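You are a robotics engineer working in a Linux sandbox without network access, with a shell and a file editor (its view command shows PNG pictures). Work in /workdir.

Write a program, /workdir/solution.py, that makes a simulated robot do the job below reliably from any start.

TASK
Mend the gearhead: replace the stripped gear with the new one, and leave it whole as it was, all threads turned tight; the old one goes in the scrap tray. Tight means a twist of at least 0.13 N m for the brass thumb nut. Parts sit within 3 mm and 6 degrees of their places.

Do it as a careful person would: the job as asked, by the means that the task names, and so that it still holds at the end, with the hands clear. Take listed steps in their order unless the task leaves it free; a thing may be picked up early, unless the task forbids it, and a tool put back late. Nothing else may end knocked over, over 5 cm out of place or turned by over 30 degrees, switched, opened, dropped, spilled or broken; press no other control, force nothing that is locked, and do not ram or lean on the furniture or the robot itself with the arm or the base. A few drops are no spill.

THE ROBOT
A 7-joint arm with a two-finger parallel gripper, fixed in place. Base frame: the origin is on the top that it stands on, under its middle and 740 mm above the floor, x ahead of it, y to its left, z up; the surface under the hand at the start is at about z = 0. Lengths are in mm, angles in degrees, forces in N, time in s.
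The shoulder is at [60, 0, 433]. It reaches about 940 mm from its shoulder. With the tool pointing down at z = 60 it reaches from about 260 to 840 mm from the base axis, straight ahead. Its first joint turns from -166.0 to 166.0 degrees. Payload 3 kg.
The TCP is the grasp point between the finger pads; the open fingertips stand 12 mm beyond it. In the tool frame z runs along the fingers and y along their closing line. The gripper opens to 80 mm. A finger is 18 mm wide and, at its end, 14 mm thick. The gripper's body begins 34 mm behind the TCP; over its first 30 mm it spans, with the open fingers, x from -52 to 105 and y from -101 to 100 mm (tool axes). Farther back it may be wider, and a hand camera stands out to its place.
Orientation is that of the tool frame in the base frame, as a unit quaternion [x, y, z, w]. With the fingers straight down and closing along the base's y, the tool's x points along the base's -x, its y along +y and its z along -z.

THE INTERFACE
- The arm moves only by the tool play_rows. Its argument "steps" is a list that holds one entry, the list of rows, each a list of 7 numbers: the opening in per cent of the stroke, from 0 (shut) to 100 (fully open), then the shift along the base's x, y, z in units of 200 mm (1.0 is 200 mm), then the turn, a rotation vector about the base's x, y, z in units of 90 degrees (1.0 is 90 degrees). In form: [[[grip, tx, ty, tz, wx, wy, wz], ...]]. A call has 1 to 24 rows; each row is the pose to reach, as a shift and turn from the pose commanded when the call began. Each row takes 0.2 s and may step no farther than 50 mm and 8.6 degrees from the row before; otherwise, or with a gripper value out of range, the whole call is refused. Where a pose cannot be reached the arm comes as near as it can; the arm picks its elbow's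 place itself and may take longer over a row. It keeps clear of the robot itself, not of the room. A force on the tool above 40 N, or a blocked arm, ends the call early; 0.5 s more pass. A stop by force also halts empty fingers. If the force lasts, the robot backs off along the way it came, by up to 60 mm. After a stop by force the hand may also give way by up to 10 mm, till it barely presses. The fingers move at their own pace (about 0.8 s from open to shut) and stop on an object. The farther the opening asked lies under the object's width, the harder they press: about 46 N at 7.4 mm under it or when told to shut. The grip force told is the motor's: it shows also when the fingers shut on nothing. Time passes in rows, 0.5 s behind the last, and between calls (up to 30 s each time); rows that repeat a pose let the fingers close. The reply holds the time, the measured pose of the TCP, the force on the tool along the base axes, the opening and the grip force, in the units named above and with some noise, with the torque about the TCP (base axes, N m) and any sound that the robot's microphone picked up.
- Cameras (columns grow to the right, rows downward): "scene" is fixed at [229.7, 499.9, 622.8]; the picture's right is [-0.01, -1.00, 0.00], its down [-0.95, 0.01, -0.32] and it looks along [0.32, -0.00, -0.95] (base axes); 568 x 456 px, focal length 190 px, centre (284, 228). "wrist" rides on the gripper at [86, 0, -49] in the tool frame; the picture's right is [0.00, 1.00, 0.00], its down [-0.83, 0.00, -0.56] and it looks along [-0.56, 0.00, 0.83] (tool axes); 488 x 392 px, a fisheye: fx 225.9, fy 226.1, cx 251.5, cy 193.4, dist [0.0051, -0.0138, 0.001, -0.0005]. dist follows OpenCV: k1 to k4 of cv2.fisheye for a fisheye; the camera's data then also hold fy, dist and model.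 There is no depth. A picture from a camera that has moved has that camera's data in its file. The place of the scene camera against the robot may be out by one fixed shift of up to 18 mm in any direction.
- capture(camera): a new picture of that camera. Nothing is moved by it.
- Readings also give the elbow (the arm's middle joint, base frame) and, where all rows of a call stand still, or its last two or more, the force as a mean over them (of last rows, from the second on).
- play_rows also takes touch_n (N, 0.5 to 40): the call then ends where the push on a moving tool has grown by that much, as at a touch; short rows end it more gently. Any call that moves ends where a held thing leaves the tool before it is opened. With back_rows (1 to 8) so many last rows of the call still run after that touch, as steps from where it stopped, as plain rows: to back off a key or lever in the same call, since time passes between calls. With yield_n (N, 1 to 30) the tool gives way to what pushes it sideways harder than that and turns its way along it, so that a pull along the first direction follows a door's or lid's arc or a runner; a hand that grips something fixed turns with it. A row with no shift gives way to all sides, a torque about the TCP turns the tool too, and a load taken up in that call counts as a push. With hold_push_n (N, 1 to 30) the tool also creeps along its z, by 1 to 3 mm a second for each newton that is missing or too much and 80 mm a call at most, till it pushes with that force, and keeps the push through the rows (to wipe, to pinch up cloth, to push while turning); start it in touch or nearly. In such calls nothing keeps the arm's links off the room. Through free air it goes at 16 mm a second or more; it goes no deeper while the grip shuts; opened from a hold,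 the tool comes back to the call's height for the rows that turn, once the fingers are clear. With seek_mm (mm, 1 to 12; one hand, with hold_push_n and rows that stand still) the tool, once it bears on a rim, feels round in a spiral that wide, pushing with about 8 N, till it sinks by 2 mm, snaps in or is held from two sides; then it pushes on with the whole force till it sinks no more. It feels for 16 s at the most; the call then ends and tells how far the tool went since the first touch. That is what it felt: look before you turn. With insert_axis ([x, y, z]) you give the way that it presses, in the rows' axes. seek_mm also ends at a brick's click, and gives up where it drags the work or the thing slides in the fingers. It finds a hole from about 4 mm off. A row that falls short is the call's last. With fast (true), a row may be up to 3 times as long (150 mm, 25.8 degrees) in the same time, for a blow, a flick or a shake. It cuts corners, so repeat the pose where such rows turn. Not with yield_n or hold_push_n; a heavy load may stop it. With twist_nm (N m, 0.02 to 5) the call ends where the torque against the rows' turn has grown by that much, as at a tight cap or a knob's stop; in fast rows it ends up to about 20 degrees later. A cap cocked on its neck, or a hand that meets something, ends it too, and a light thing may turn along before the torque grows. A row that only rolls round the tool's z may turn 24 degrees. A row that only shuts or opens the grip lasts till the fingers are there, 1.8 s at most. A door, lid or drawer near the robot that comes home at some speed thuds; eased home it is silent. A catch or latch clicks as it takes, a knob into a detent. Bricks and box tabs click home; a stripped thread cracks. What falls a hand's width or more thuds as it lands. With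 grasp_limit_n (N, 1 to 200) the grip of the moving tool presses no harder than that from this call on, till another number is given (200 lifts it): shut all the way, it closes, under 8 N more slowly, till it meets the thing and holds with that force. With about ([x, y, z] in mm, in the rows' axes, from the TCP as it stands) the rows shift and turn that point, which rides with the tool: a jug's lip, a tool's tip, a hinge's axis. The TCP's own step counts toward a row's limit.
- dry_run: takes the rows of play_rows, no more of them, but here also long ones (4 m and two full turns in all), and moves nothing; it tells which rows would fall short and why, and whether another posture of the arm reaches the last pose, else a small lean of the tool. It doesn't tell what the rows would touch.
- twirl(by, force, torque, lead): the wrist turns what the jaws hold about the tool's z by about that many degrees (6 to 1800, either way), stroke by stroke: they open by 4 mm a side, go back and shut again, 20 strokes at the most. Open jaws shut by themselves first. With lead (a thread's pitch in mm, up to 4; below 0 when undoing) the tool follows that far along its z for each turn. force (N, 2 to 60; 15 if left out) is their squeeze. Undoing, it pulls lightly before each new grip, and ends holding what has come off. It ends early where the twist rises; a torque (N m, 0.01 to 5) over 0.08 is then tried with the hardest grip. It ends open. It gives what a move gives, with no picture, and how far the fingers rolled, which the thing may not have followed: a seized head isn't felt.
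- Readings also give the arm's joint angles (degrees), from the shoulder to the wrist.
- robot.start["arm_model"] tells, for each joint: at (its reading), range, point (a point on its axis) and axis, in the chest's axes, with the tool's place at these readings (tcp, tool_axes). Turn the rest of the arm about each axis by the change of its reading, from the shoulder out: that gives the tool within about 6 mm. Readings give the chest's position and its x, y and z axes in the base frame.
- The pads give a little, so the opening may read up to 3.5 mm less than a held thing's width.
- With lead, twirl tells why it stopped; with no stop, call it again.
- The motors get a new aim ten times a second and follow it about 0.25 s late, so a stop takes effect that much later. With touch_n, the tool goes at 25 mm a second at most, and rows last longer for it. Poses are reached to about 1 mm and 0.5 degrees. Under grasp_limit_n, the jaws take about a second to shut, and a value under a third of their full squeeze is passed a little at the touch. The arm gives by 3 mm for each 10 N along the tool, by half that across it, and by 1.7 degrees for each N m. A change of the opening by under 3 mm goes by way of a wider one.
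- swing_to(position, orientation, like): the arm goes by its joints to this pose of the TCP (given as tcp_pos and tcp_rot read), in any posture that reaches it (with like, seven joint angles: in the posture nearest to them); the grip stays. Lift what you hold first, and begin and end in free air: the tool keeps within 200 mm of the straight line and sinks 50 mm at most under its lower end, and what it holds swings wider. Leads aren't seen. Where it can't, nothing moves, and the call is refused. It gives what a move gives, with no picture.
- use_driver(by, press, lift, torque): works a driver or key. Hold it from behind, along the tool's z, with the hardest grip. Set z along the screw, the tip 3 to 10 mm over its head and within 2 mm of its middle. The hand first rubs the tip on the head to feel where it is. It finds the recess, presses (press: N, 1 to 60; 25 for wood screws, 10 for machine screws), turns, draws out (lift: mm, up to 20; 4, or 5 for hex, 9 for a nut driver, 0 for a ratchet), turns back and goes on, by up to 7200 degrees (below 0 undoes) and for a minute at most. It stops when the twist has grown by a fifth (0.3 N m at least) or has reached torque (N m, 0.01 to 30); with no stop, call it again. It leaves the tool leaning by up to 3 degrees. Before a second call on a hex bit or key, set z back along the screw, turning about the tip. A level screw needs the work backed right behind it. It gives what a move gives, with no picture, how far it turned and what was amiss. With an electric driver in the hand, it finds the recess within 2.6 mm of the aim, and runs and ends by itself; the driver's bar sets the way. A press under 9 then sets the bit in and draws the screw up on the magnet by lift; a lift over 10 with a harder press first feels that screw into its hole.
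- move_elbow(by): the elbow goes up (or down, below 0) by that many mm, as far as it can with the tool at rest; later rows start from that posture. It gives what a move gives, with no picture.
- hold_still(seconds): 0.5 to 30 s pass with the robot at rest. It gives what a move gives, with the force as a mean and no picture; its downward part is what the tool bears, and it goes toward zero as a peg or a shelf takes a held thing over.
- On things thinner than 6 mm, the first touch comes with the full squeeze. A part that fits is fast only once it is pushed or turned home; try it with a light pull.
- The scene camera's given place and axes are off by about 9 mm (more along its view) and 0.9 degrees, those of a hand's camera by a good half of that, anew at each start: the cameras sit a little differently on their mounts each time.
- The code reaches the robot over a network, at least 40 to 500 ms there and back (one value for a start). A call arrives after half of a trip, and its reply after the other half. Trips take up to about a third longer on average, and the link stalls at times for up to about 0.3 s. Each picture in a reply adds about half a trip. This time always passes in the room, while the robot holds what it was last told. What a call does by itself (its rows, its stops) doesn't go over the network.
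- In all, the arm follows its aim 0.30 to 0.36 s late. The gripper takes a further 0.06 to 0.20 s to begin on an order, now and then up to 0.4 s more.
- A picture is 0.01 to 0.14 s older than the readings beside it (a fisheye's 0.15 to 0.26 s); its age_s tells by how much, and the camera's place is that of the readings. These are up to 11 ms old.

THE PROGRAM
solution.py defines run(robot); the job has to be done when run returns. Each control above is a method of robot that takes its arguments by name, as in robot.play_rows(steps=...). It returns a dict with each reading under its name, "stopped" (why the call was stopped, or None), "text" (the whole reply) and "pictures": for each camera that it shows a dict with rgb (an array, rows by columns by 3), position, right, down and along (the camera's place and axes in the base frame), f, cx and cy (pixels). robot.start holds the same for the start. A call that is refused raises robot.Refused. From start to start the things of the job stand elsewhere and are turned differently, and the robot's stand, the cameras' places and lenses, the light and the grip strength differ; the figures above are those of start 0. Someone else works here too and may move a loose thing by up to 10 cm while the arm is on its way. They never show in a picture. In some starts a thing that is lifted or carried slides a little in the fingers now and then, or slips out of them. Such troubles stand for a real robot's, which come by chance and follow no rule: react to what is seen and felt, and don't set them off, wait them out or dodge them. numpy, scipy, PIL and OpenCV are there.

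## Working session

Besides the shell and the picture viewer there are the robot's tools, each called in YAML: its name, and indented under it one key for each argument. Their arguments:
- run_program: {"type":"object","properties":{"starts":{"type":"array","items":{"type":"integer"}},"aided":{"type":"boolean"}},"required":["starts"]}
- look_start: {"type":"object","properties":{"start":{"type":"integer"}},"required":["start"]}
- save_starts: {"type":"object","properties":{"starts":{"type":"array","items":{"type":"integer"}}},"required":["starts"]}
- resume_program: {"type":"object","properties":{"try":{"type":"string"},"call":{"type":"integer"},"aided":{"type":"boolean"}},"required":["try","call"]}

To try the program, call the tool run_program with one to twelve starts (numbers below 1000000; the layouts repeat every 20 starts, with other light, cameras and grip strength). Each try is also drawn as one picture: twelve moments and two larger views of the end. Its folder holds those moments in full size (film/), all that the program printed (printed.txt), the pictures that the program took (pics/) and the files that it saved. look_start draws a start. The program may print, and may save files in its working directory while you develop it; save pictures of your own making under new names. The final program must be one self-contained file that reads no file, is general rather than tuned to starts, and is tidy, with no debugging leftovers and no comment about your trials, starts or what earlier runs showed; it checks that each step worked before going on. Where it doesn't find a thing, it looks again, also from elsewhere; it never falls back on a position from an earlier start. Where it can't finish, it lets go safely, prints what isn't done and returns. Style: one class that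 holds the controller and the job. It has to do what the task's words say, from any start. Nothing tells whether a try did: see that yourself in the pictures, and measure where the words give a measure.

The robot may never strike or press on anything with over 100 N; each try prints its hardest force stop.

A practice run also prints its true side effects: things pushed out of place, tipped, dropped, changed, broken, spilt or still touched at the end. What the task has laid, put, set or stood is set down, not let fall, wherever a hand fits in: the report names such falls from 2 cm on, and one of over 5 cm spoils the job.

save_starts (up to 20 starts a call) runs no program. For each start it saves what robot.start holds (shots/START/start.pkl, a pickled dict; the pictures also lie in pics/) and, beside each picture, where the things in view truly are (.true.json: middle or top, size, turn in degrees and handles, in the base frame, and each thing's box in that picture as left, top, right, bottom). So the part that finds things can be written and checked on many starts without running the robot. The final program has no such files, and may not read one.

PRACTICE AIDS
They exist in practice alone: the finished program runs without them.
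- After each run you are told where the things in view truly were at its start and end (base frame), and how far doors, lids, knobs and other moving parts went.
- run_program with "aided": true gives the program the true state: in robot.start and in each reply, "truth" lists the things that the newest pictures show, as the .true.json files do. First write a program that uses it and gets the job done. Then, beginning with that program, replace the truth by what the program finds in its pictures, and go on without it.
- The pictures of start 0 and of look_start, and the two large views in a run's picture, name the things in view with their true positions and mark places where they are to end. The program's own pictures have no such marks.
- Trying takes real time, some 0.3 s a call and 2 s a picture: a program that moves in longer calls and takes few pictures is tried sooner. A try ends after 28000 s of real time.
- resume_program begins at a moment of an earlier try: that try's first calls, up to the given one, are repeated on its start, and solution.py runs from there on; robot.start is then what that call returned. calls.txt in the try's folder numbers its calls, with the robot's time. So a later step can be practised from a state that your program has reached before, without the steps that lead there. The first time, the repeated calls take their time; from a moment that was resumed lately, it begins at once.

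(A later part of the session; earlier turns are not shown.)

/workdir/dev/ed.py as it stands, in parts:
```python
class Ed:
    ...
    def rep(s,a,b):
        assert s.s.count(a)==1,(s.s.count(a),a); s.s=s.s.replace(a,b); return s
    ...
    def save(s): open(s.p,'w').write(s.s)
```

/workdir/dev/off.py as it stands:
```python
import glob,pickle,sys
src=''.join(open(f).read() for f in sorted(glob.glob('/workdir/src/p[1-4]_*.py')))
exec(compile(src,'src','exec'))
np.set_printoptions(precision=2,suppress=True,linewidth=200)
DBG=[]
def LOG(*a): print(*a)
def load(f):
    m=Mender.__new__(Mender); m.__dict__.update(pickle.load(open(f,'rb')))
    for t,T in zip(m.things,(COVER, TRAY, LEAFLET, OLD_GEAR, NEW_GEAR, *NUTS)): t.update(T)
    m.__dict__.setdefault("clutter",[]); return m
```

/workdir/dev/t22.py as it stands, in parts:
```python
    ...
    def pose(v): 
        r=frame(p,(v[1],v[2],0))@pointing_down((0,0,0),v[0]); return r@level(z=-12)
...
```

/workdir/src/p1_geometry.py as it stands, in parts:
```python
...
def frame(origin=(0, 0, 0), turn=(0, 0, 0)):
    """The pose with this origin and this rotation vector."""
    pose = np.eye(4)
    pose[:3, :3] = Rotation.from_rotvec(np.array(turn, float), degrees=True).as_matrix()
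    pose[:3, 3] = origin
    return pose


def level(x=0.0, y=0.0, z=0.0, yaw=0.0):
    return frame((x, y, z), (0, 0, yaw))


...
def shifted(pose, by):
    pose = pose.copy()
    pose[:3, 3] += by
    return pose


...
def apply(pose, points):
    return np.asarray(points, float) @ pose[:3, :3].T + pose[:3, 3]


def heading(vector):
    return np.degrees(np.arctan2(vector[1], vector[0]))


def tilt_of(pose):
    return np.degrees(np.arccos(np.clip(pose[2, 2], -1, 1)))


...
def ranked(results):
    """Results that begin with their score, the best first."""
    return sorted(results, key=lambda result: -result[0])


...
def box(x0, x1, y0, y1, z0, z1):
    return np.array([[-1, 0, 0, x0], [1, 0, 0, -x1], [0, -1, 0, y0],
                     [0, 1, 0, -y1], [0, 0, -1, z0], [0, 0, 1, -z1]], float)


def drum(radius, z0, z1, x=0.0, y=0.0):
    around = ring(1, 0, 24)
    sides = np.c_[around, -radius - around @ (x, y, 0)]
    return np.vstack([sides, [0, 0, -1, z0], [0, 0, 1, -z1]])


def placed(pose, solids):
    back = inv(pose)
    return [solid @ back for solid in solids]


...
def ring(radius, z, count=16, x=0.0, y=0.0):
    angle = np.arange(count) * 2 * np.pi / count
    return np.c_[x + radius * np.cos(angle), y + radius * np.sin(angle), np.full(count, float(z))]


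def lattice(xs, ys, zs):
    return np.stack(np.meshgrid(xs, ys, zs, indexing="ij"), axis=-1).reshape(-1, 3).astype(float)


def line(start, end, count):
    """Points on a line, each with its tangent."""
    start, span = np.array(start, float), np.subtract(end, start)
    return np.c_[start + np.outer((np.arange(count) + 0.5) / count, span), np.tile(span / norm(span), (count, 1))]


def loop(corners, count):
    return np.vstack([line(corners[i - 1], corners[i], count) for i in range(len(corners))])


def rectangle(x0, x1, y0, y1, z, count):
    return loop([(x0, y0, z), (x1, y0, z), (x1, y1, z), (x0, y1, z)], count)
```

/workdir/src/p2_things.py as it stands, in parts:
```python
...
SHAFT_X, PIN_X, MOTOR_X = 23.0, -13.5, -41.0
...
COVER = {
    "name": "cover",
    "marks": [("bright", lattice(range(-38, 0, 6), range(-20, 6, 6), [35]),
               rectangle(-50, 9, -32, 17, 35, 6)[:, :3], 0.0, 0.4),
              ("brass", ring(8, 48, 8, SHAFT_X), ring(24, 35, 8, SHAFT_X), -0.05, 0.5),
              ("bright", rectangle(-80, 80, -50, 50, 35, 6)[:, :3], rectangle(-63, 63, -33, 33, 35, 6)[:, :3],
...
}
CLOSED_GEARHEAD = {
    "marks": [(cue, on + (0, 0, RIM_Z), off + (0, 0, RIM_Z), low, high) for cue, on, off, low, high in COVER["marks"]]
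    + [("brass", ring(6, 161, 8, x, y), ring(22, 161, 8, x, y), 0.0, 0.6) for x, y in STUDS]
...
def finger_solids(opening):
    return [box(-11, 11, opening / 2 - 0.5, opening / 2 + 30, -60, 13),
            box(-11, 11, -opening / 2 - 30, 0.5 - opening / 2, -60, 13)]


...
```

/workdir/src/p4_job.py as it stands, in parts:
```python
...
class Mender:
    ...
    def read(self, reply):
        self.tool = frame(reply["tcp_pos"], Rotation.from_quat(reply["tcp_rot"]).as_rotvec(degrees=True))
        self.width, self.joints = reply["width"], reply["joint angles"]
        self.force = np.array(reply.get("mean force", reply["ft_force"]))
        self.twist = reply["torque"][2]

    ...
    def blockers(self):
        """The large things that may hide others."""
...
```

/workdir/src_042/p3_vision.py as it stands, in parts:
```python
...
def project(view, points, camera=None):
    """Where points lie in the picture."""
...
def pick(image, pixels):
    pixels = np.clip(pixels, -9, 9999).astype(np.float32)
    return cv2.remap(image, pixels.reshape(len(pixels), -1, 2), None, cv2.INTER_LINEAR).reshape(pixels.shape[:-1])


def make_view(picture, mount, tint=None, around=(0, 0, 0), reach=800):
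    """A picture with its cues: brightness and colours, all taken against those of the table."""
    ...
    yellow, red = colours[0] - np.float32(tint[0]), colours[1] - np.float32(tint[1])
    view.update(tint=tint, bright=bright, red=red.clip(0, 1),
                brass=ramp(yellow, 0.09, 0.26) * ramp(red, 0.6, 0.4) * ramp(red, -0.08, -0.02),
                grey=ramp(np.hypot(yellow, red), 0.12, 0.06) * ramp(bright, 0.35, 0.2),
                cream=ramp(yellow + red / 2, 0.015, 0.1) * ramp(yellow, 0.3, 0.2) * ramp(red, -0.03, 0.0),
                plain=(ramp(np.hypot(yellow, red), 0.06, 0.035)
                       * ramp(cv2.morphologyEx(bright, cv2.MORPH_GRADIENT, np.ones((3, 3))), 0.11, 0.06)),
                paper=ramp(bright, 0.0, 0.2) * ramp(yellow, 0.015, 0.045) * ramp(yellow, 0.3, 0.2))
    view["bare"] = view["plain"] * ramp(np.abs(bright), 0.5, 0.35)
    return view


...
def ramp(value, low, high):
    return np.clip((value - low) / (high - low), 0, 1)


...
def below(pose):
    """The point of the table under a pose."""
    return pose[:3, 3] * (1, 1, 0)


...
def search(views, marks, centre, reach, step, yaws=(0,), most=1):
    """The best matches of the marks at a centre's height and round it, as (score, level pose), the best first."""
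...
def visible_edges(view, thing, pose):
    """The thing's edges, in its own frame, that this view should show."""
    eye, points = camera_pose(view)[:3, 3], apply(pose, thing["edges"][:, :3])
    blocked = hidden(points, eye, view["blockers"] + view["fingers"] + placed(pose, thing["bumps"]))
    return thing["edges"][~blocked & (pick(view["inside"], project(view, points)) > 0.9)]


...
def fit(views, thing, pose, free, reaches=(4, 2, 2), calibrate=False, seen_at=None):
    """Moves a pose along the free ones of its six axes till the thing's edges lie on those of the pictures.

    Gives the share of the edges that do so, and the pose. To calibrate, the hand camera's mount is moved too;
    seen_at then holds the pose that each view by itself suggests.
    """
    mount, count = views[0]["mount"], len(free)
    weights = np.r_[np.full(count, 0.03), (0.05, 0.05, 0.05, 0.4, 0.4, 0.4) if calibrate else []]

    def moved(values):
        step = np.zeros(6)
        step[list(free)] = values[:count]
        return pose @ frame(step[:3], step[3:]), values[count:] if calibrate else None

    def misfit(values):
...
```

```bash
cd /workdir && cp -r src src_043 && cat > dev/t41.py <<'E'
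exec(open('dev/off.py').read())
U=pickle.load(open('dev/u258.pkl','rb'))
print(sorted(U))
m=load('runs/042_start258/state_173.pkl')
ims=[]
for k in (95,97,229,44):
    e=U[k]; v=make_view(e['pic'],e['mount'],e['tint'],below(e['tool']),250)
    b=(np.clip(v['bright']+1.5,0,2)*127).astype(np.uint8)
    ims.append(np.vstack([e['pic']['rgb'][...,::-1],cv2.cvtColor(b,cv2.COLOR_GRAY2BGR)]))
    px=project(v,np.array([[413,-164,20.]])+lattice((-50,-25,0,25,50),(-25,0,25),[0]))
    print(k,e['tool'][:3,3],pick(v['bright'],px).round(2))
cv2.imwrite('z.png',np.hstack(ims))
E
python3 dev/t41.py; grep -n "cover" runs/042_start258/log.txt | tail -3 | cut -c1-150; grep -E "^(7[5-9]|8[0-9]) " runs/042_start256/trace.txt | cut -c1-150
```

```text
[42, 43, 44, 45, 46, 47, 48, 49, 95, 97, 158, 229, 231, 291, 292, 295, 297, 316]
95 [ 429.7 -144.8  182. ] [-1.15 -1.1  -0.87 -1.04 -2.47 -0.75 -0.85 -0.68 -0.8  -0.73 -0.61 -1.16 -1.03 -0.74 -2.1 ]
97 [ 382.7 -153.6  156.4] [-1.05 -0.66 -0.69 -0.62 -1.7  -0.59 -0.45 -0.47 -0.72 -0.5  -0.51 -1.16 -1.17 -0.98 -2.9 ]
229 [ 456.1 -149.7  181.5] [-1.47 -1.13 -0.99 -1.4  -2.15 -0.84 -1.01 -0.79 -0.8  -0.76 -0.67 -1.2  -1.06 -0.75 -2.27]
44 [ 561.6 -391.2  261.8] [-0.23 -0.69 -0.75 -1.39 -1.52 -0.47 -1.47 -0.66 -0.87 -0.91 -0.65 -1.27 -0.67 -0.74 -2.4 ]
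226:[775 1334s p326] STEP put the cover back
227:[779 1338s p328] locate cover 0.618 [ 480.09 -312.91   91.97] 17.966
228:[779 1338s p328] TROUBLE the cover lies where the hand cannot take it
75 pic 14 []
76 play_ 5 {'touch_n': 15} t 229.4 [531.1, 297.2, 188.9] yaw 152.2 [-8.  19.4] F [0.0, 0.6, -0.1] Tz -0.02 w 17.9 40.0 j [47, 34, -16, 108, 14, 62, 50
77 play_ 4  t 231.0 [531.0, 298.0, 233.4] yaw 152.2 [-8.  19.4] F [-0.8, 0.6, -0.7] Tz 0.02 w 17.9 40.0 j [47, 29, -17, 107, 12, 66, 51]  
78 play_ 18  t 235.6 [664.6, 81.2, 92.0] yaw 135.2 [ 0.1 -0. ] F [0.4, -0.04, -0.65] Tz -0.02 w 18.1 40.3 j [26, 46, -17, 109, 26, 29, 35]  
79 pic 15 []
80 play_ 3  t 237.4 [665.8, 80.1, 36.7] yaw 135.2 [ 0.1 -0.1] F [-0.3, 0.1, -0.8] Tz -0.01 w 18.1 39.9 j [23, 53, -14, 105, 28, 25, 34]  
81 play_ 11 {'touch_n': 2.5} t 239.3 [665.9, 80.2, 30.6] yaw 135.2 [ 0.1 -0.1] F [-0.2, -0.2, 0.6] Tz 0.02 w 18.1 40.1 j [23, 54, -14, 104, 28, 25, 34
82 play_ 3  t 241.0 [665.2, 81.4, 30.4] yaw 135.2 [ 0.1 -0. ] F [0.26, -0.29, 0.23] Tz -0.01 w 32.3 0.0 j [23, 54, -14, 104, 28, 25, 34]  
83 play_ 3  t 242.5 [665.8, 81.2, 62.9] yaw 135.2 [ 0.1 -0.1] F [-0.5, 0.4, -0.4] Tz -0.02 w 32.3 0.2 j [24, 50, -16, 107, 27, 27, 35]  
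84 play_ 24  t 248.4 [491.8, 321.5, 240.7] yaw -90.2 [-0.1 -0.4] F [-0.3, 0.0, -0.7] Tz -0.03 w 46.1 0.1 j [34, 15, 3, 130, -2, 34, -52]  
85 play_ 4  t 250.1 [492.7, 320.7, 187.2] yaw -90.2 [-0.1 -0.4] F [0.21, 0.25, -0.39] Tz -0.01 w 46.1 0.1 j [34, 22, 3, 130, -3, 28, -51]  
86 pic 16 []
87 play_ 7 {'touch_n': 8} t 252.8 [492.0, 320.9, 161.9] yaw -90.2 [0.  0.2] F [0.1, 0.5, -0.4] Tz 0.0 w 46.1 0.0 j [34, 26, 3, 129, -3, 25, -51]  
88 play_ 2 {'touch_n': 8} t 254.1 [491.8, 320.9, 155.5] yaw -89.7 [0.1 0.1] F [0.3, 0.4, 0.2] Tz -0.03 w 46.1 0.1 j [33, 27, 3, 129, -3, 25, -52]  
89 play_ 3 {'grasp_limit_n': 200} t 255.8 [491.9, 320.9, 155.5] yaw -89.7 [-0.  0.] F [0.03, 0.26, 0.44] Tz -0.08 w 31.7 40.2 j [34, 27, 3, 129, -3, 2
```

View /workdir/z.png

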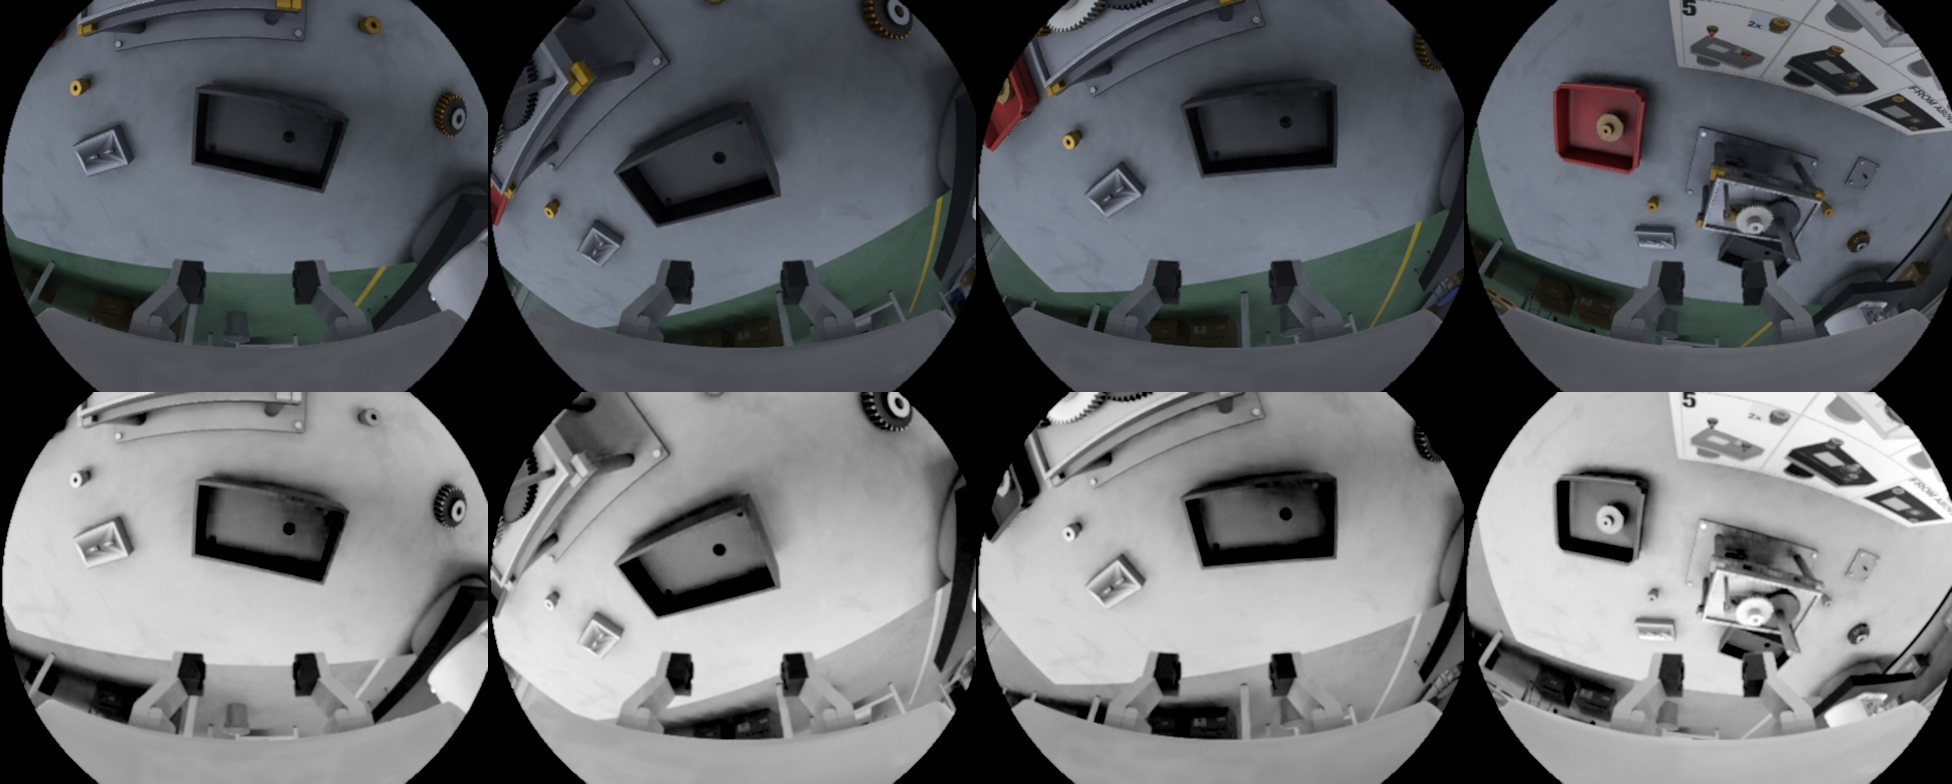

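```bash
cd /workdir && grep -E "^(9[0-9]) " runs/042_start256/trace.txt | cut -c1-150 | head -6; cat > /tmp/e.py <<'E'
import sys; sys.path.insert(0,'dev')
from ed import Ed
Ed('p2_things.py').rep('''CLOSED_GEARHEAD = {
''','''

def tumbled_cover(rest, half_width):
    """The cover as it looks when it has come to rest at this pose: a dark box."""
    z = round(apply(rest, (0, 0, 17))[2])
    corners = lattice((-70, 70), (-40, 40), [0])
    return {"rest": rest, "size": COVER["size"], "floors": (0,),
            "marks": [("dark", rectangle(-62, 62, 8 - half_width, half_width - 8, z, 8)[:, :3],
                       rectangle(-95, 95, -25 - half_width, half_width + 25, z, 8)[:, :3], 0.3, 1.2)],
            "edges": np.vstack([rectangle(-70, 70, -40, 40, z, 16) for z in (0, 35)]
                               + [line(corner, corner + (0, 0, 35), 6) for corner in corners]
                               + [loop(ring(16, 48, 12, SHAFT_X), 2)]),
            "bumps": [box(-69.5, 69.5, -39.5, 39.5, 0.5, 34.5), drum(14, 30, 47.5, SHAFT_X)]}


ON_ITS_BACK = tumbled_cover(frame((-3, 0, 46.2), (0, -9.6, 0)) @ frame(turn=(180, 0, 0)), 40)
ON_ITS_SIDE = tumbled_cover(frame((0, 17.5, 40), (90, 0, 0)), 17.5)
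CLOSED_GEARHEAD = {
''').save()
Ed('p3_vision.py').rep('''    view["bare"] = view["plain"] * ramp(np.abs(bright), 0.5, 0.35)
''','''    view.update(bare=view["plain"] * ramp(np.abs(bright), 0.5, 0.35),
                dark=ramp(bright, -0.25, -0.55) * ramp(red, 0.3, 0.15))
''').rep('''        return pose @ frame(step[:3], step[3:]), values[count:] if calibrate else None
''','''        turned = frame(pose[:3, 3] + step[:3], step[3:]) @ shifted(pose, -pose[:3, 3])
        return turned, values[count:] if calibrate else None
''').rep('''    """Moves a pose along the free ones of its six axes till the thing's edges lie on those of the pictures.
''','''    """Moves a pose along the free ones of the base's six axes till the thing's edges lie on those of the pictures.
''').save()
E
python3 /tmp/e.py; cat > dev/t42.py <<'E'
exec(open('dev/off.py').read())
U=pickle.load(open('dev/u258.pkl','rb'))
m=load('runs/042_start258/state_173.pkl')
for T in (ON_ITS_BACK,ON_ITS_SIDE): print(apply(T['rest'],np.vstack([COVER['points'],ring(16,48,16,23)]))[:,2].min())
def V(k):
    e=U[k]; v=make_view(e['pic'],e['mount'],e['tint'],below(e['tool']),250)
    v.update(fingers=placed(e['tool'], finger_solids(e['width'])), blockers=m.blockers()); return v
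for k in sorted(U):
    v=V(k); e=U[k]
    out=[]
    for T in (COVER,ON_ITS_BACK,ON_ITS_SIDE):
        f=search([v],T['marks'],below(e['tool']),400,3.3,range(0,360,6),2)
        out.append([(round(s,2),p[:2,3].round(),round(heading(p[:,0]))) for s,p in f])
    print(k,*out,sep='\n    ')
ims=[]
for a,b in ((95,97),(229,231),(291,292),(295,297)):
    vs=[V(a),V(b)]
    res=[]
    for T in (ON_ITS_BACK,ON_ITS_SIDE):
        s,p=search(vs[:1],T['marks'],np.array([413,-164,0.]),130,3.3,range(0,360,6),1)[0]
        for yaw in (0,180):
            s1,q=fit(vs,T,p@level(yaw=yaw)@T['rest'],(0,1,5),(8,5,3,2))
            s2,r=fit(vs,T,q,range(6),(3,2))
            print(a,round(s,2),yaw,round(s1,2),q[:3,3],round(s2,2),r[:3,3],round(tilt_of(r),1),round(heading(r[:,0]),1))
            res.append((s2,r,T))
    _,r,T=ranked(res)[0]
    for v in vs:
        im=cv2.resize((v['rgb']*1.5).clip(0,255).astype(np.uint8)[...,::-1],None,fx=2,fy=2)
        for x,y in project(v,apply(r,visible_edges(v,T,r)[:,:3])): cv2.circle(im,(int(2*x+.5),int(2*y+.5)),1,(0,0,255),-1)
        ims.append(im[50:550,200:800])
cv2.imwrite('z.png',np.hstack(ims[:3]))
E
python3 dev/t42.py
```

```text
90 pic 17 []
91 play_ 10 {'touch_n': 15} t 259.0 [492.3, 321.9, 201.1] yaw -89.7 [-0.  0.] F [-0.1, -0.1, -2.3] Tz 0.02 w 31.7 40.0 j [33, 21, 4, 130, -2, 30, -52]
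92 play_ 4  t 260.6 [491.9, 320.7, 246.4] yaw -89.7 [-0.  0.] F [0.2, 0.5, -1.8] Tz -0.01 w 31.7 40.1 j [32, 15, 4, 130, -2, 36, -52]  
93 play_ 14  t 264.4 [522.0, 135.5, 279.1] yaw -105.0 [ 0.2 -0.1] F [-0.14, -0.36, -2.58] Tz 0.02 w 31.7 39.7 j [20, 3, -4, 141, 1, 36, -59]  
94 play_ 8  t 266.9 [520.2, 134.3, 120.5] yaw -105.0 [ 0.1 -0.1] F [0.03, 0.11, -3.14] Tz 0.03 w 31.7 39.8 j [21, 27, -4, 139, 6, 15, -64]  
95 pic 18 []
0.016326432405165292
0.0
42
    [(0.91, array([ 725., -353.]), -162), (0.64, array([ 633., -270.]), 108)]
    [(0.82, array([ 412., -174.]), 168), (0.35, array([141., -72.]), 90)]
    [(0.82, array([131., -79.]), 90), (0.71, array([ 412., -145.]), 168)]
43
    [(0.93, array([ 706., -352.]), -168), (0.72, array([ 630., -273.]), 114)]
    [(0.81, array([ 406., -167.]), 168), (0.26, array([ 706., -398.]), 0)]
    [(0.74, array([ 475., -375.]), 6), (0.72, array([ 413., -151.]), 156)]
44
    [(0.95, array([ 727., -355.]), -162), (0.75, array([ 638., -272.]), 114)]
    [(0.32, array([ 486., -352.]), 174), (0.3, array([ 710., -401.]), 174)]
    [(0.79, array([ 489., -368.]), 0), (0.69, array([ 413., -196.]), -174)]
45
    [(0.91, array([ 726., -350.]), -162), (0.65, array([ 630., -268.]), 108)]
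    [(0.82, array([ 412., -175.]), 168), (0.34, array([142., -76.]), 90)]
    [(0.81, array([132., -76.]), 90), (0.71, array([ 419., -142.]), 162)]
46
    [(0.94, array([ 739., -350.]), -162), (0.78, array([ 653., -268.]), 114)]
    [(0.64, array([ 587., -337.]), 0), (0.49, array([1105.,   66.]), 36)]
    [(0.69, array([ 594., -330.]), 144), (0.57, array([1089.,   10.]), 156)]
47
    [(0.98, array([ 732., -364.]), -174), (0.87, array([ 663., -278.]), 150)]
    [(0.62, array([ 511., -354.]), 12), (0.5, array([ 369., -120.]), 150)]
    [(0.8, array([ 389., -136.]), 168), (0.79, array([ 521., -380.]), 174)]
48
    [(0.95, array([ 725., -352.]), -162), (0.78, array([ 970., -464.]), 12)]
    [(0.82, array([ 438., -180.]), 162), (0.52, array([ 603., -315.]), 108)]
    [(0.74, array([ 603., -325.]), 132), (0.72, array([ 445., -203.]), 0)]
49
    [(0.92, array([ 725., -349.]), -174), (0.67, array([ 629., -273.]), 108)]
    [(0.82, array([ 405., -171.]), 168), (0.33, array([ 929., -719.]), 156)]
    [(0.7, array([ 484., -379.]), 0), (0.69, array([ 418., -144.]), 174)]
95
    [(0.73, array([ 186., -254.]), 36), (0.56, array([ 803., -198.]), -132)]
    [(0.8, array([ 403., -171.]), 168), (0.72, array([120., -59.]), 90)]
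    [(0.73, array([146., -72.]), 90), (0.71, array([ 410., -148.]), 156)]
97
    [(0.75, array([ 191., -233.]), 18), (0.66, array([148.,  48.]), -84)]
    [(0.8, array([ 406., -170.]), 168), (0.37, array([132., -22.]), 90)]
    [(0.72, array([139., -31.]), 90), (0.71, array([ 409., -147.]), 156)]
158
    [(0.62, array([ 442., -361.]), -84), (0.56, array([ 584., -235.]), -114)]
    [(0.79, array([ 412., -169.]), 0), (0.31, array([ 356., -338.]), 174)]
    [(0.72, array([ 412., -149.]), 150), (0.49, array([ 158., -189.]), 114)]
229
    [(0.82, array([ 651., -354.]), 54), (0.77, array([ 212., -232.]), 78)]
    [(0.66, array([ 403., -173.]), 168), (0.66, array([123.,  -8.]), 96)]
    [(0.68, array([ 420., -136.]), 168), (0.61, array([146., -24.]), 102)]
231
    [(0.74, array([ 192., -225.]), 12), (0.66, array([149.,  49.]), -84)]
    [(0.78, array([ 406., -169.]), 168), (0.39, array([132., -80.]), -90)]
    [(0.71, array([139., -30.]), 96), (0.71, array([ 419., -153.]), 150)]
291
    [(0.84, array([ 194., -261.]), 36), (0.79, array([ 817., -257.]), -120)]
    [(0.82, array([118., -72.]), 90), (0.73, array([ 418., -168.]), 168)]
    [(0.8, array([141., -86.]), -90), (0.7, array([ 421., -138.]), 162)]
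292
    [(0.82, array([510., 120.]), 180), (0.6, array([ 480., -441.]), 108)]
    [(0.82, array([ 411., -164.]), 168), (0.6, array([477., 140.]), 72)]
    [(0.72, array([ 395., -193.]), 174), (0.64, array([470., 133.]), 108)]
295
    [(0.84, array([604., 205.]), -174), (0.79, array([ 683., -326.]), -138)]
    [(0.77, array([ 406., -168.]), 0), (0.51, array([541., 202.]), -12)]
    [(0.72, array([ 406., -158.]), 168), (0.6, array([558., 205.]), 72)]
297
    [(0.81, array([ 689., -366.]), 96), (0.64, array([ 613., -264.]), 96)]
    [(0.82, array([ 411., -175.]), 168), (0.26, array([ 342., -333.]), 174)]
    [(0.72, array([ 415., -145.]), 156), (0.43, array([ 352., -343.]), 42)]
316
    [(0.65, array([ 719., -273.]), -132), (0.56, array([ 208., -260.]), 72)]
    [(0.8, array([ 419., -171.]), 168), (0.25, array([ 346., -336.]), 0)]
    [(0.72, array([ 416., -148.]), 156), (0.63, array([ 158., -191.]), 126)]
95 0.8 0 0.24 [ 412.05 -171.45   46.2 ] 0.29 [ 412.27 -171.51   49.45] 171.6 167.1
95 0.8 180 0.24 [ 401.08 -169.29   46.2 ] 0.26 [ 401.61 -169.16   43.84] 170.6 -12.2
95 0.71 0 0.15 [ 400.08 -162.57   40.  ] 0.16 [ 400.02 -163.37   39.85] 88.8 155.7
95 0.71 180 0.11 [ 413.97 -131.88   40.  ] 0.14 [ 413.86 -132.32   43.09] 91.4 -24.4
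229 0.66 0 0.29 [ 413.73 -169.97   46.2 ] 0.35 [ 412.81 -169.23   47.98] 172.2 167.6
229 0.66 180 0.29 [ 408.88 -168.53   46.2 ] 0.31 [ 409.1  -169.53   47.65] 170.8 -12.8
229 0.68 0 0.15 [ 413.62 -148.3    40.  ] 0.21 [ 414.9  -147.77   35.68] 93.4 167.9
229 0.68 180 0.15 [ 421.29 -112.38   40.  ] 0.19 [ 421.8  -110.5    33.95] 88.8 -10.7
291 0.73 0 0.2 [ 403.95 -168.25   46.2 ] 0.2 [ 403.9  -168.88   47.98] 171.4 165.2
291 0.73 180 0.35 [ 401.24 -161.79   46.2 ] 0.36 [ 402.03 -161.77   45.65] 171.9 -13.3
291 0.69 0 0.19 [ 414.75 -158.21   40.  ] 0.2 [ 414.38 -158.16   40.67] 87.9 165.3
291 0.69 180 0.16 [ 423.62 -125.26   40.  ] 0.17 [ 422.85 -128.17   45.36] 91.6 -15.5
295 0.77 0 0.29 [ 406.91 -167.05   46.2 ] 0.32 [ 405.4  -167.89   47.08] 165.9 0.9
295 0.77 180 0.8 [ 417.56 -164.51   46.2 ] 0.83 [ 417.29 -164.39   45.54] 170.9 172.8
295 0.72 0 0.21 [ 407.21 -173.79   40.  ] 0.22 [ 407.25 -173.45   37.68] 91.8 169.1
295 0.72 180 0.16 [ 414.11 -139.46   40.  ] 0.17 [ 413.91 -139.01   37.03] 88.6 -10.7
```

View /workdir/z.png

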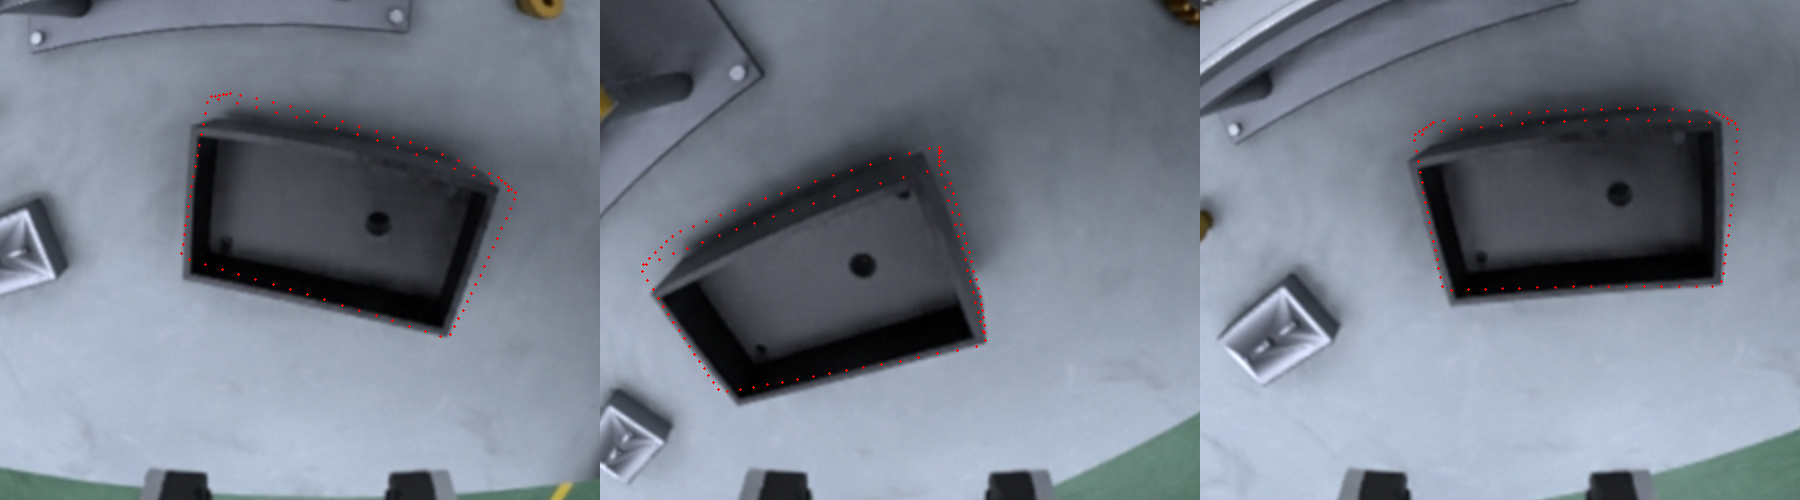

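```bash
cd /workdir && cat > dev/t42.py <<'E'
exec(open('dev/off.py').read())
import time
U=pickle.load(open('dev/u258.pkl','rb'))
m=load('runs/042_start258/state_173.pkl')
def V(k):
    e=U[k]; v=make_view(e['pic'],e['mount'],e['tint'],below(e['tool']),250)
    v.update(fingers=placed(e['tool'], finger_solids(e['width'])), blockers=m.blockers()); return v
for a,b in ((95,97),(229,231),(291,292),(295,297),(97,229),(292,295),(158,316)):
    vs=[V(a),V(b)]
    for T in (ON_ITS_BACK,ON_ITS_SIDE):
        s,p=search(vs[:1],T['marks'],np.array([413,-164,0.]),130,3.3,range(0,360,6),1)[0]
        out=[]
        for yaw in (0,180):
            t=time.time()
            s1,q=fit(vs,T,p@level(yaw=yaw)@T['rest'],(0,1,5),(24,16,10,6,3,2))
            s2,r=fit(vs,T,q,range(6),(3,2))
            out+=[round(s1,2),round(s2,2),r[:3,3].round(1),round(tilt_of(r),1),round(heading(r[:,0]),1),'|']
        print(a,round(s,2),*out,round(time.time()-t,1))
E
python3 dev/t42.py
```

```text
95 0.8 0.83 0.85 [ 417.4 -164.4   45.7] 170.6 173.0 | 0.34 0.36 [ 409.3 -170.2   48.4] 168.3 -10.1 | 0.1
95 0.71 0.16 0.18 [ 405.7 -166.8   38.7] 90.8 147.4 | 0.14 0.17 [ 423.5 -140.    40.6] 89.3 -25.8 | 0.1
229 0.66 0.8 0.82 [ 417.2 -164.3   45.8] 170.7 172.9 | 0.29 0.33 [ 410.7 -165.8   46.5] 173.8 -12.6 | 0.1
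229 0.68 0.13 0.19 [ 415.4 -146.    37. ] 93.3 171.3 | 0.13 0.16 [ 422.5 -107.4   37.3] 90.5 -10.9 | 0.1
291 0.73 0.84 0.87 [ 417.4 -164.6   45.9] 170.6 173.0 | 0.36 0.38 [ 404.9 -163.5   49.1] 169.7 -14.4 | 0.1
291 0.69 0.21 0.25 [ 409.1 -165.1   41.7] 89.3 156.9 | 0.17 0.17 [ 428.  -115.9   40.4] 91.1 -14.5 | 0.1
295 0.77 0.37 0.48 [ 411.2 -163.1   42.4] 173.0 -7.8 | 0.81 0.83 [ 417.3 -164.4   45.5] 170.9 172.8 | 0.1
295 0.72 0.18 0.24 [ 417.5 -176.6   39.7] 92.0 169.2 | 0.14 0.22 [ 401.9 -147.6   45.9] 89.1 -14.0 | 0.1
97 0.8 0.84 0.84 [ 417.3 -164.5   45.9] 170.5 173.0 | 0.26 0.29 [ 409.8 -166.4   46.4] 172.0 -11.1 | 0.1
97 0.71 0.16 0.18 [ 404.7 -164.9   42.6] 90.1 147.0 | 0.12 0.17 [ 424.9 -134.5   38.7] 88.4 -31.5 | 0.1
292 0.82 0.79 0.82 [ 417.5 -164.5   45.6] 170.6 172.9 | 0.38 0.47 [ 409.4 -163.    42.7] 170.1 -7.8 | 0.1
292 0.72 0.31 0.35 [ 393.4 -175.7   41.5] 90.7 -1.2 | 0.31 0.35 [ 393.1 -211.    40.3] 89.3 179.0 | 0.1
158 0.79 0.24 0.32 [ 410.  -174.6   40.3] 169.0 -7.0 | 0.88 0.89 [ 417.6 -164.8   45.8] 170.5 173.0 | 0.1
158 0.72 0.24 0.25 [ 411.6 -165.    38. ] 92.1 161.0 | 0.22 0.24 [ 423.5 -132.2   36.8] 87.9 -17.1 | 0.1
```

```bash
cd /workdir && cat > dev/t43.py <<'E'
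exec(open('dev/off.py').read())
import time,re
U=pickle.load(open('dev/u258.pkl','rb'))
m=load('runs/042_start258/state_173.pkl')
def V(e,m):
    v=make_view(e['pic'],e['mount'],e['tint'],below(e['tool']),250)
    v.update(fingers=placed(e['tool'], finger_solids(e['width'])), blockers=m.blockers()); return v
walls=[box(-69.5,69.5,-39.5,-37.5,.5,34.5),box(-69.5,69.5,37.5,39.5,.5,34.5),box(-69.5,-67.5,-39.5,39.5,.5,34.5),box(67.5,69.5,-39.5,39.5,.5,34.5),box(-69.5,69.5,-39.5,39.5,32.5,34.5),drum(14,33,47.5,23)]
base=ON_ITS_BACK['edges']; label=rectangle(-42, 2, -24, 8, 35, 6)
M={'box':dict(edges=np.vstack([base,label]),bumps=walls),
   'floor':dict(edges=np.vstack([base,label,rectangle(-67,67,-37,37,32,12)]),bumps=walls),
   'hole':dict(edges=np.vstack([base,label,loop(ring(6.5,32,12,23),2)]),bumps=walls)}
rests=[ON_ITS_BACK['rest'],frame((0,17.5,40),(90,0,0)),frame((0,-17.5,40),(-90,0,0))]
def test(vs,c):
    s,p=search(vs[:1],ON_ITS_BACK['marks'],c,130,3.3,range(0,360,6),1)[0]
    out=[]
    for n,T in M.items():
        r=ranked(fit(vs,T,p@level(yaw=yaw)@R,range(6),(24,16,10,6,3,2)) for yaw in (0,180) for R in rests)
        out+=[n,*[(round(s,2),round(tilt_of(q)),round(heading(q[:,0]))) for s,q in r[:2]]]
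    print(round(s,2),*out)
for a,b in ((95,97),(229,231),(291,292),(295,297),(97,229),(292,295),(158,316)):
    test([V(U[a],m),V(U[b],m)],np.array([413,-164,0.]))
for d in sorted(glob.glob('runs/042_*'))[:8]:
    L=[l for l in open(d+'/log.txt') if 'locate cover' in l and re.search(r' -?0\.\d+ *\] ',l)]
    if not L: continue
    k=int(re.search(r'p(\d+)',L[0]).group(1)); c=np.array([float(x) for x in re.findall(r'\[([^\]]*)\]',L[0])[1].split()])
    P=pickle.load(open(d+'/log.pkl','rb')); mm=load(sorted(glob.glob(d+'/state_*.pkl'),key=lambda f:int(re.findall(r'\d+',f)[-1]))[5])
    print(d[-3:],end=' '); test([V(P[k-1],mm),V(P[k],mm)],c*(1,1,0))
E
python3 dev/t43.py
```

```text
0.8 box (0.85, 171, 173) (0.33, 103, 165) floor (0.51, 170, 173) (0.33, 170, -11) hole (0.82, 171, 173) (0.3, 103, 165)
0.66 box (0.82, 171, 173) (0.63, 176, -8) floor (0.77, 171, 173) (0.43, 174, -9) hole (0.8, 171, 173) (0.51, 176, -8)
0.73 box (0.86, 171, 173) (0.45, 178, -10) floor (0.52, 171, 171) (0.36, 174, -14) hole (0.81, 171, 173) (0.37, 95, -11)
0.77 box (0.83, 171, 173) (0.61, 176, -7) floor (0.78, 171, 173) (0.46, 175, -7) hole (0.82, 171, 173) (0.34, 103, 174)
0.8 box (0.84, 171, 173) (0.65, 174, -8) floor (0.79, 171, 173) (0.52, 175, -8) hole (0.82, 170, 173) (0.51, 174, -8)
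0.82 box (0.82, 171, -7) (0.82, 171, 173) floor (0.75, 171, 173) (0.39, 163, -8) hole (0.78, 171, 173) (0.35, 169, -8)
0.79 box (0.89, 170, 173) (0.41, 173, -6) floor (0.88, 171, 173) (0.39, 174, -7) hole (0.85, 170, 173) (0.37, 173, -6)
256 0.71 box (0.63, 160, -178) (0.54, 76, -179) floor (0.44, 80, 1) (0.43, 80, -179) hole (0.46, 76, 0) (0.43, 78, -175)
257 0.7 box (0.3, 171, 68) (0.27, 169, -107) floor (0.26, 170, 70) (0.25, 88, 74) hole (0.33, 168, 70) (0.27, 164, -109)
258 0.76 box (0.33, 171, -23) (0.32, 173, 156) floor (0.3, 90, -20) (0.28, 173, -23) hole (0.39, 170, -26) (0.34, 170, 155)
259 0.7 box (0.88, 180, -120) (0.88, 180, 60) floor (0.65, 180, 60) (0.65, 180, -120) hole (0.77, 180, -120) (0.77, 180, 60)
260 0.55 box (0.28, 156, -19) (0.22, 98, -26) floor (0.25, 162, -17) (0.22, 98, -26) hole (0.35, 167, -16) (0.22, 98, -26)
261 0.77 box (0.96, 180, -120) (0.5, 166, 62) floor (0.38, 166, -119) (0.31, 167, 62) hole (0.81, 180, -120) (0.48, 166, 62)
262 0.65 box (0.64, 177, -149) (0.58, 176, 31) floor (0.41, 174, -150) (0.35, 168, 30) hole (0.8, 180, -150) (0.53, 175, 31)
263 0.66 box (0.56, 159, -176) (0.53, 166, 0) floor (0.52, 162, 0) (0.46, 164, -178) hole (0.4, 168, -1) (0.37, 82, -178)
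```

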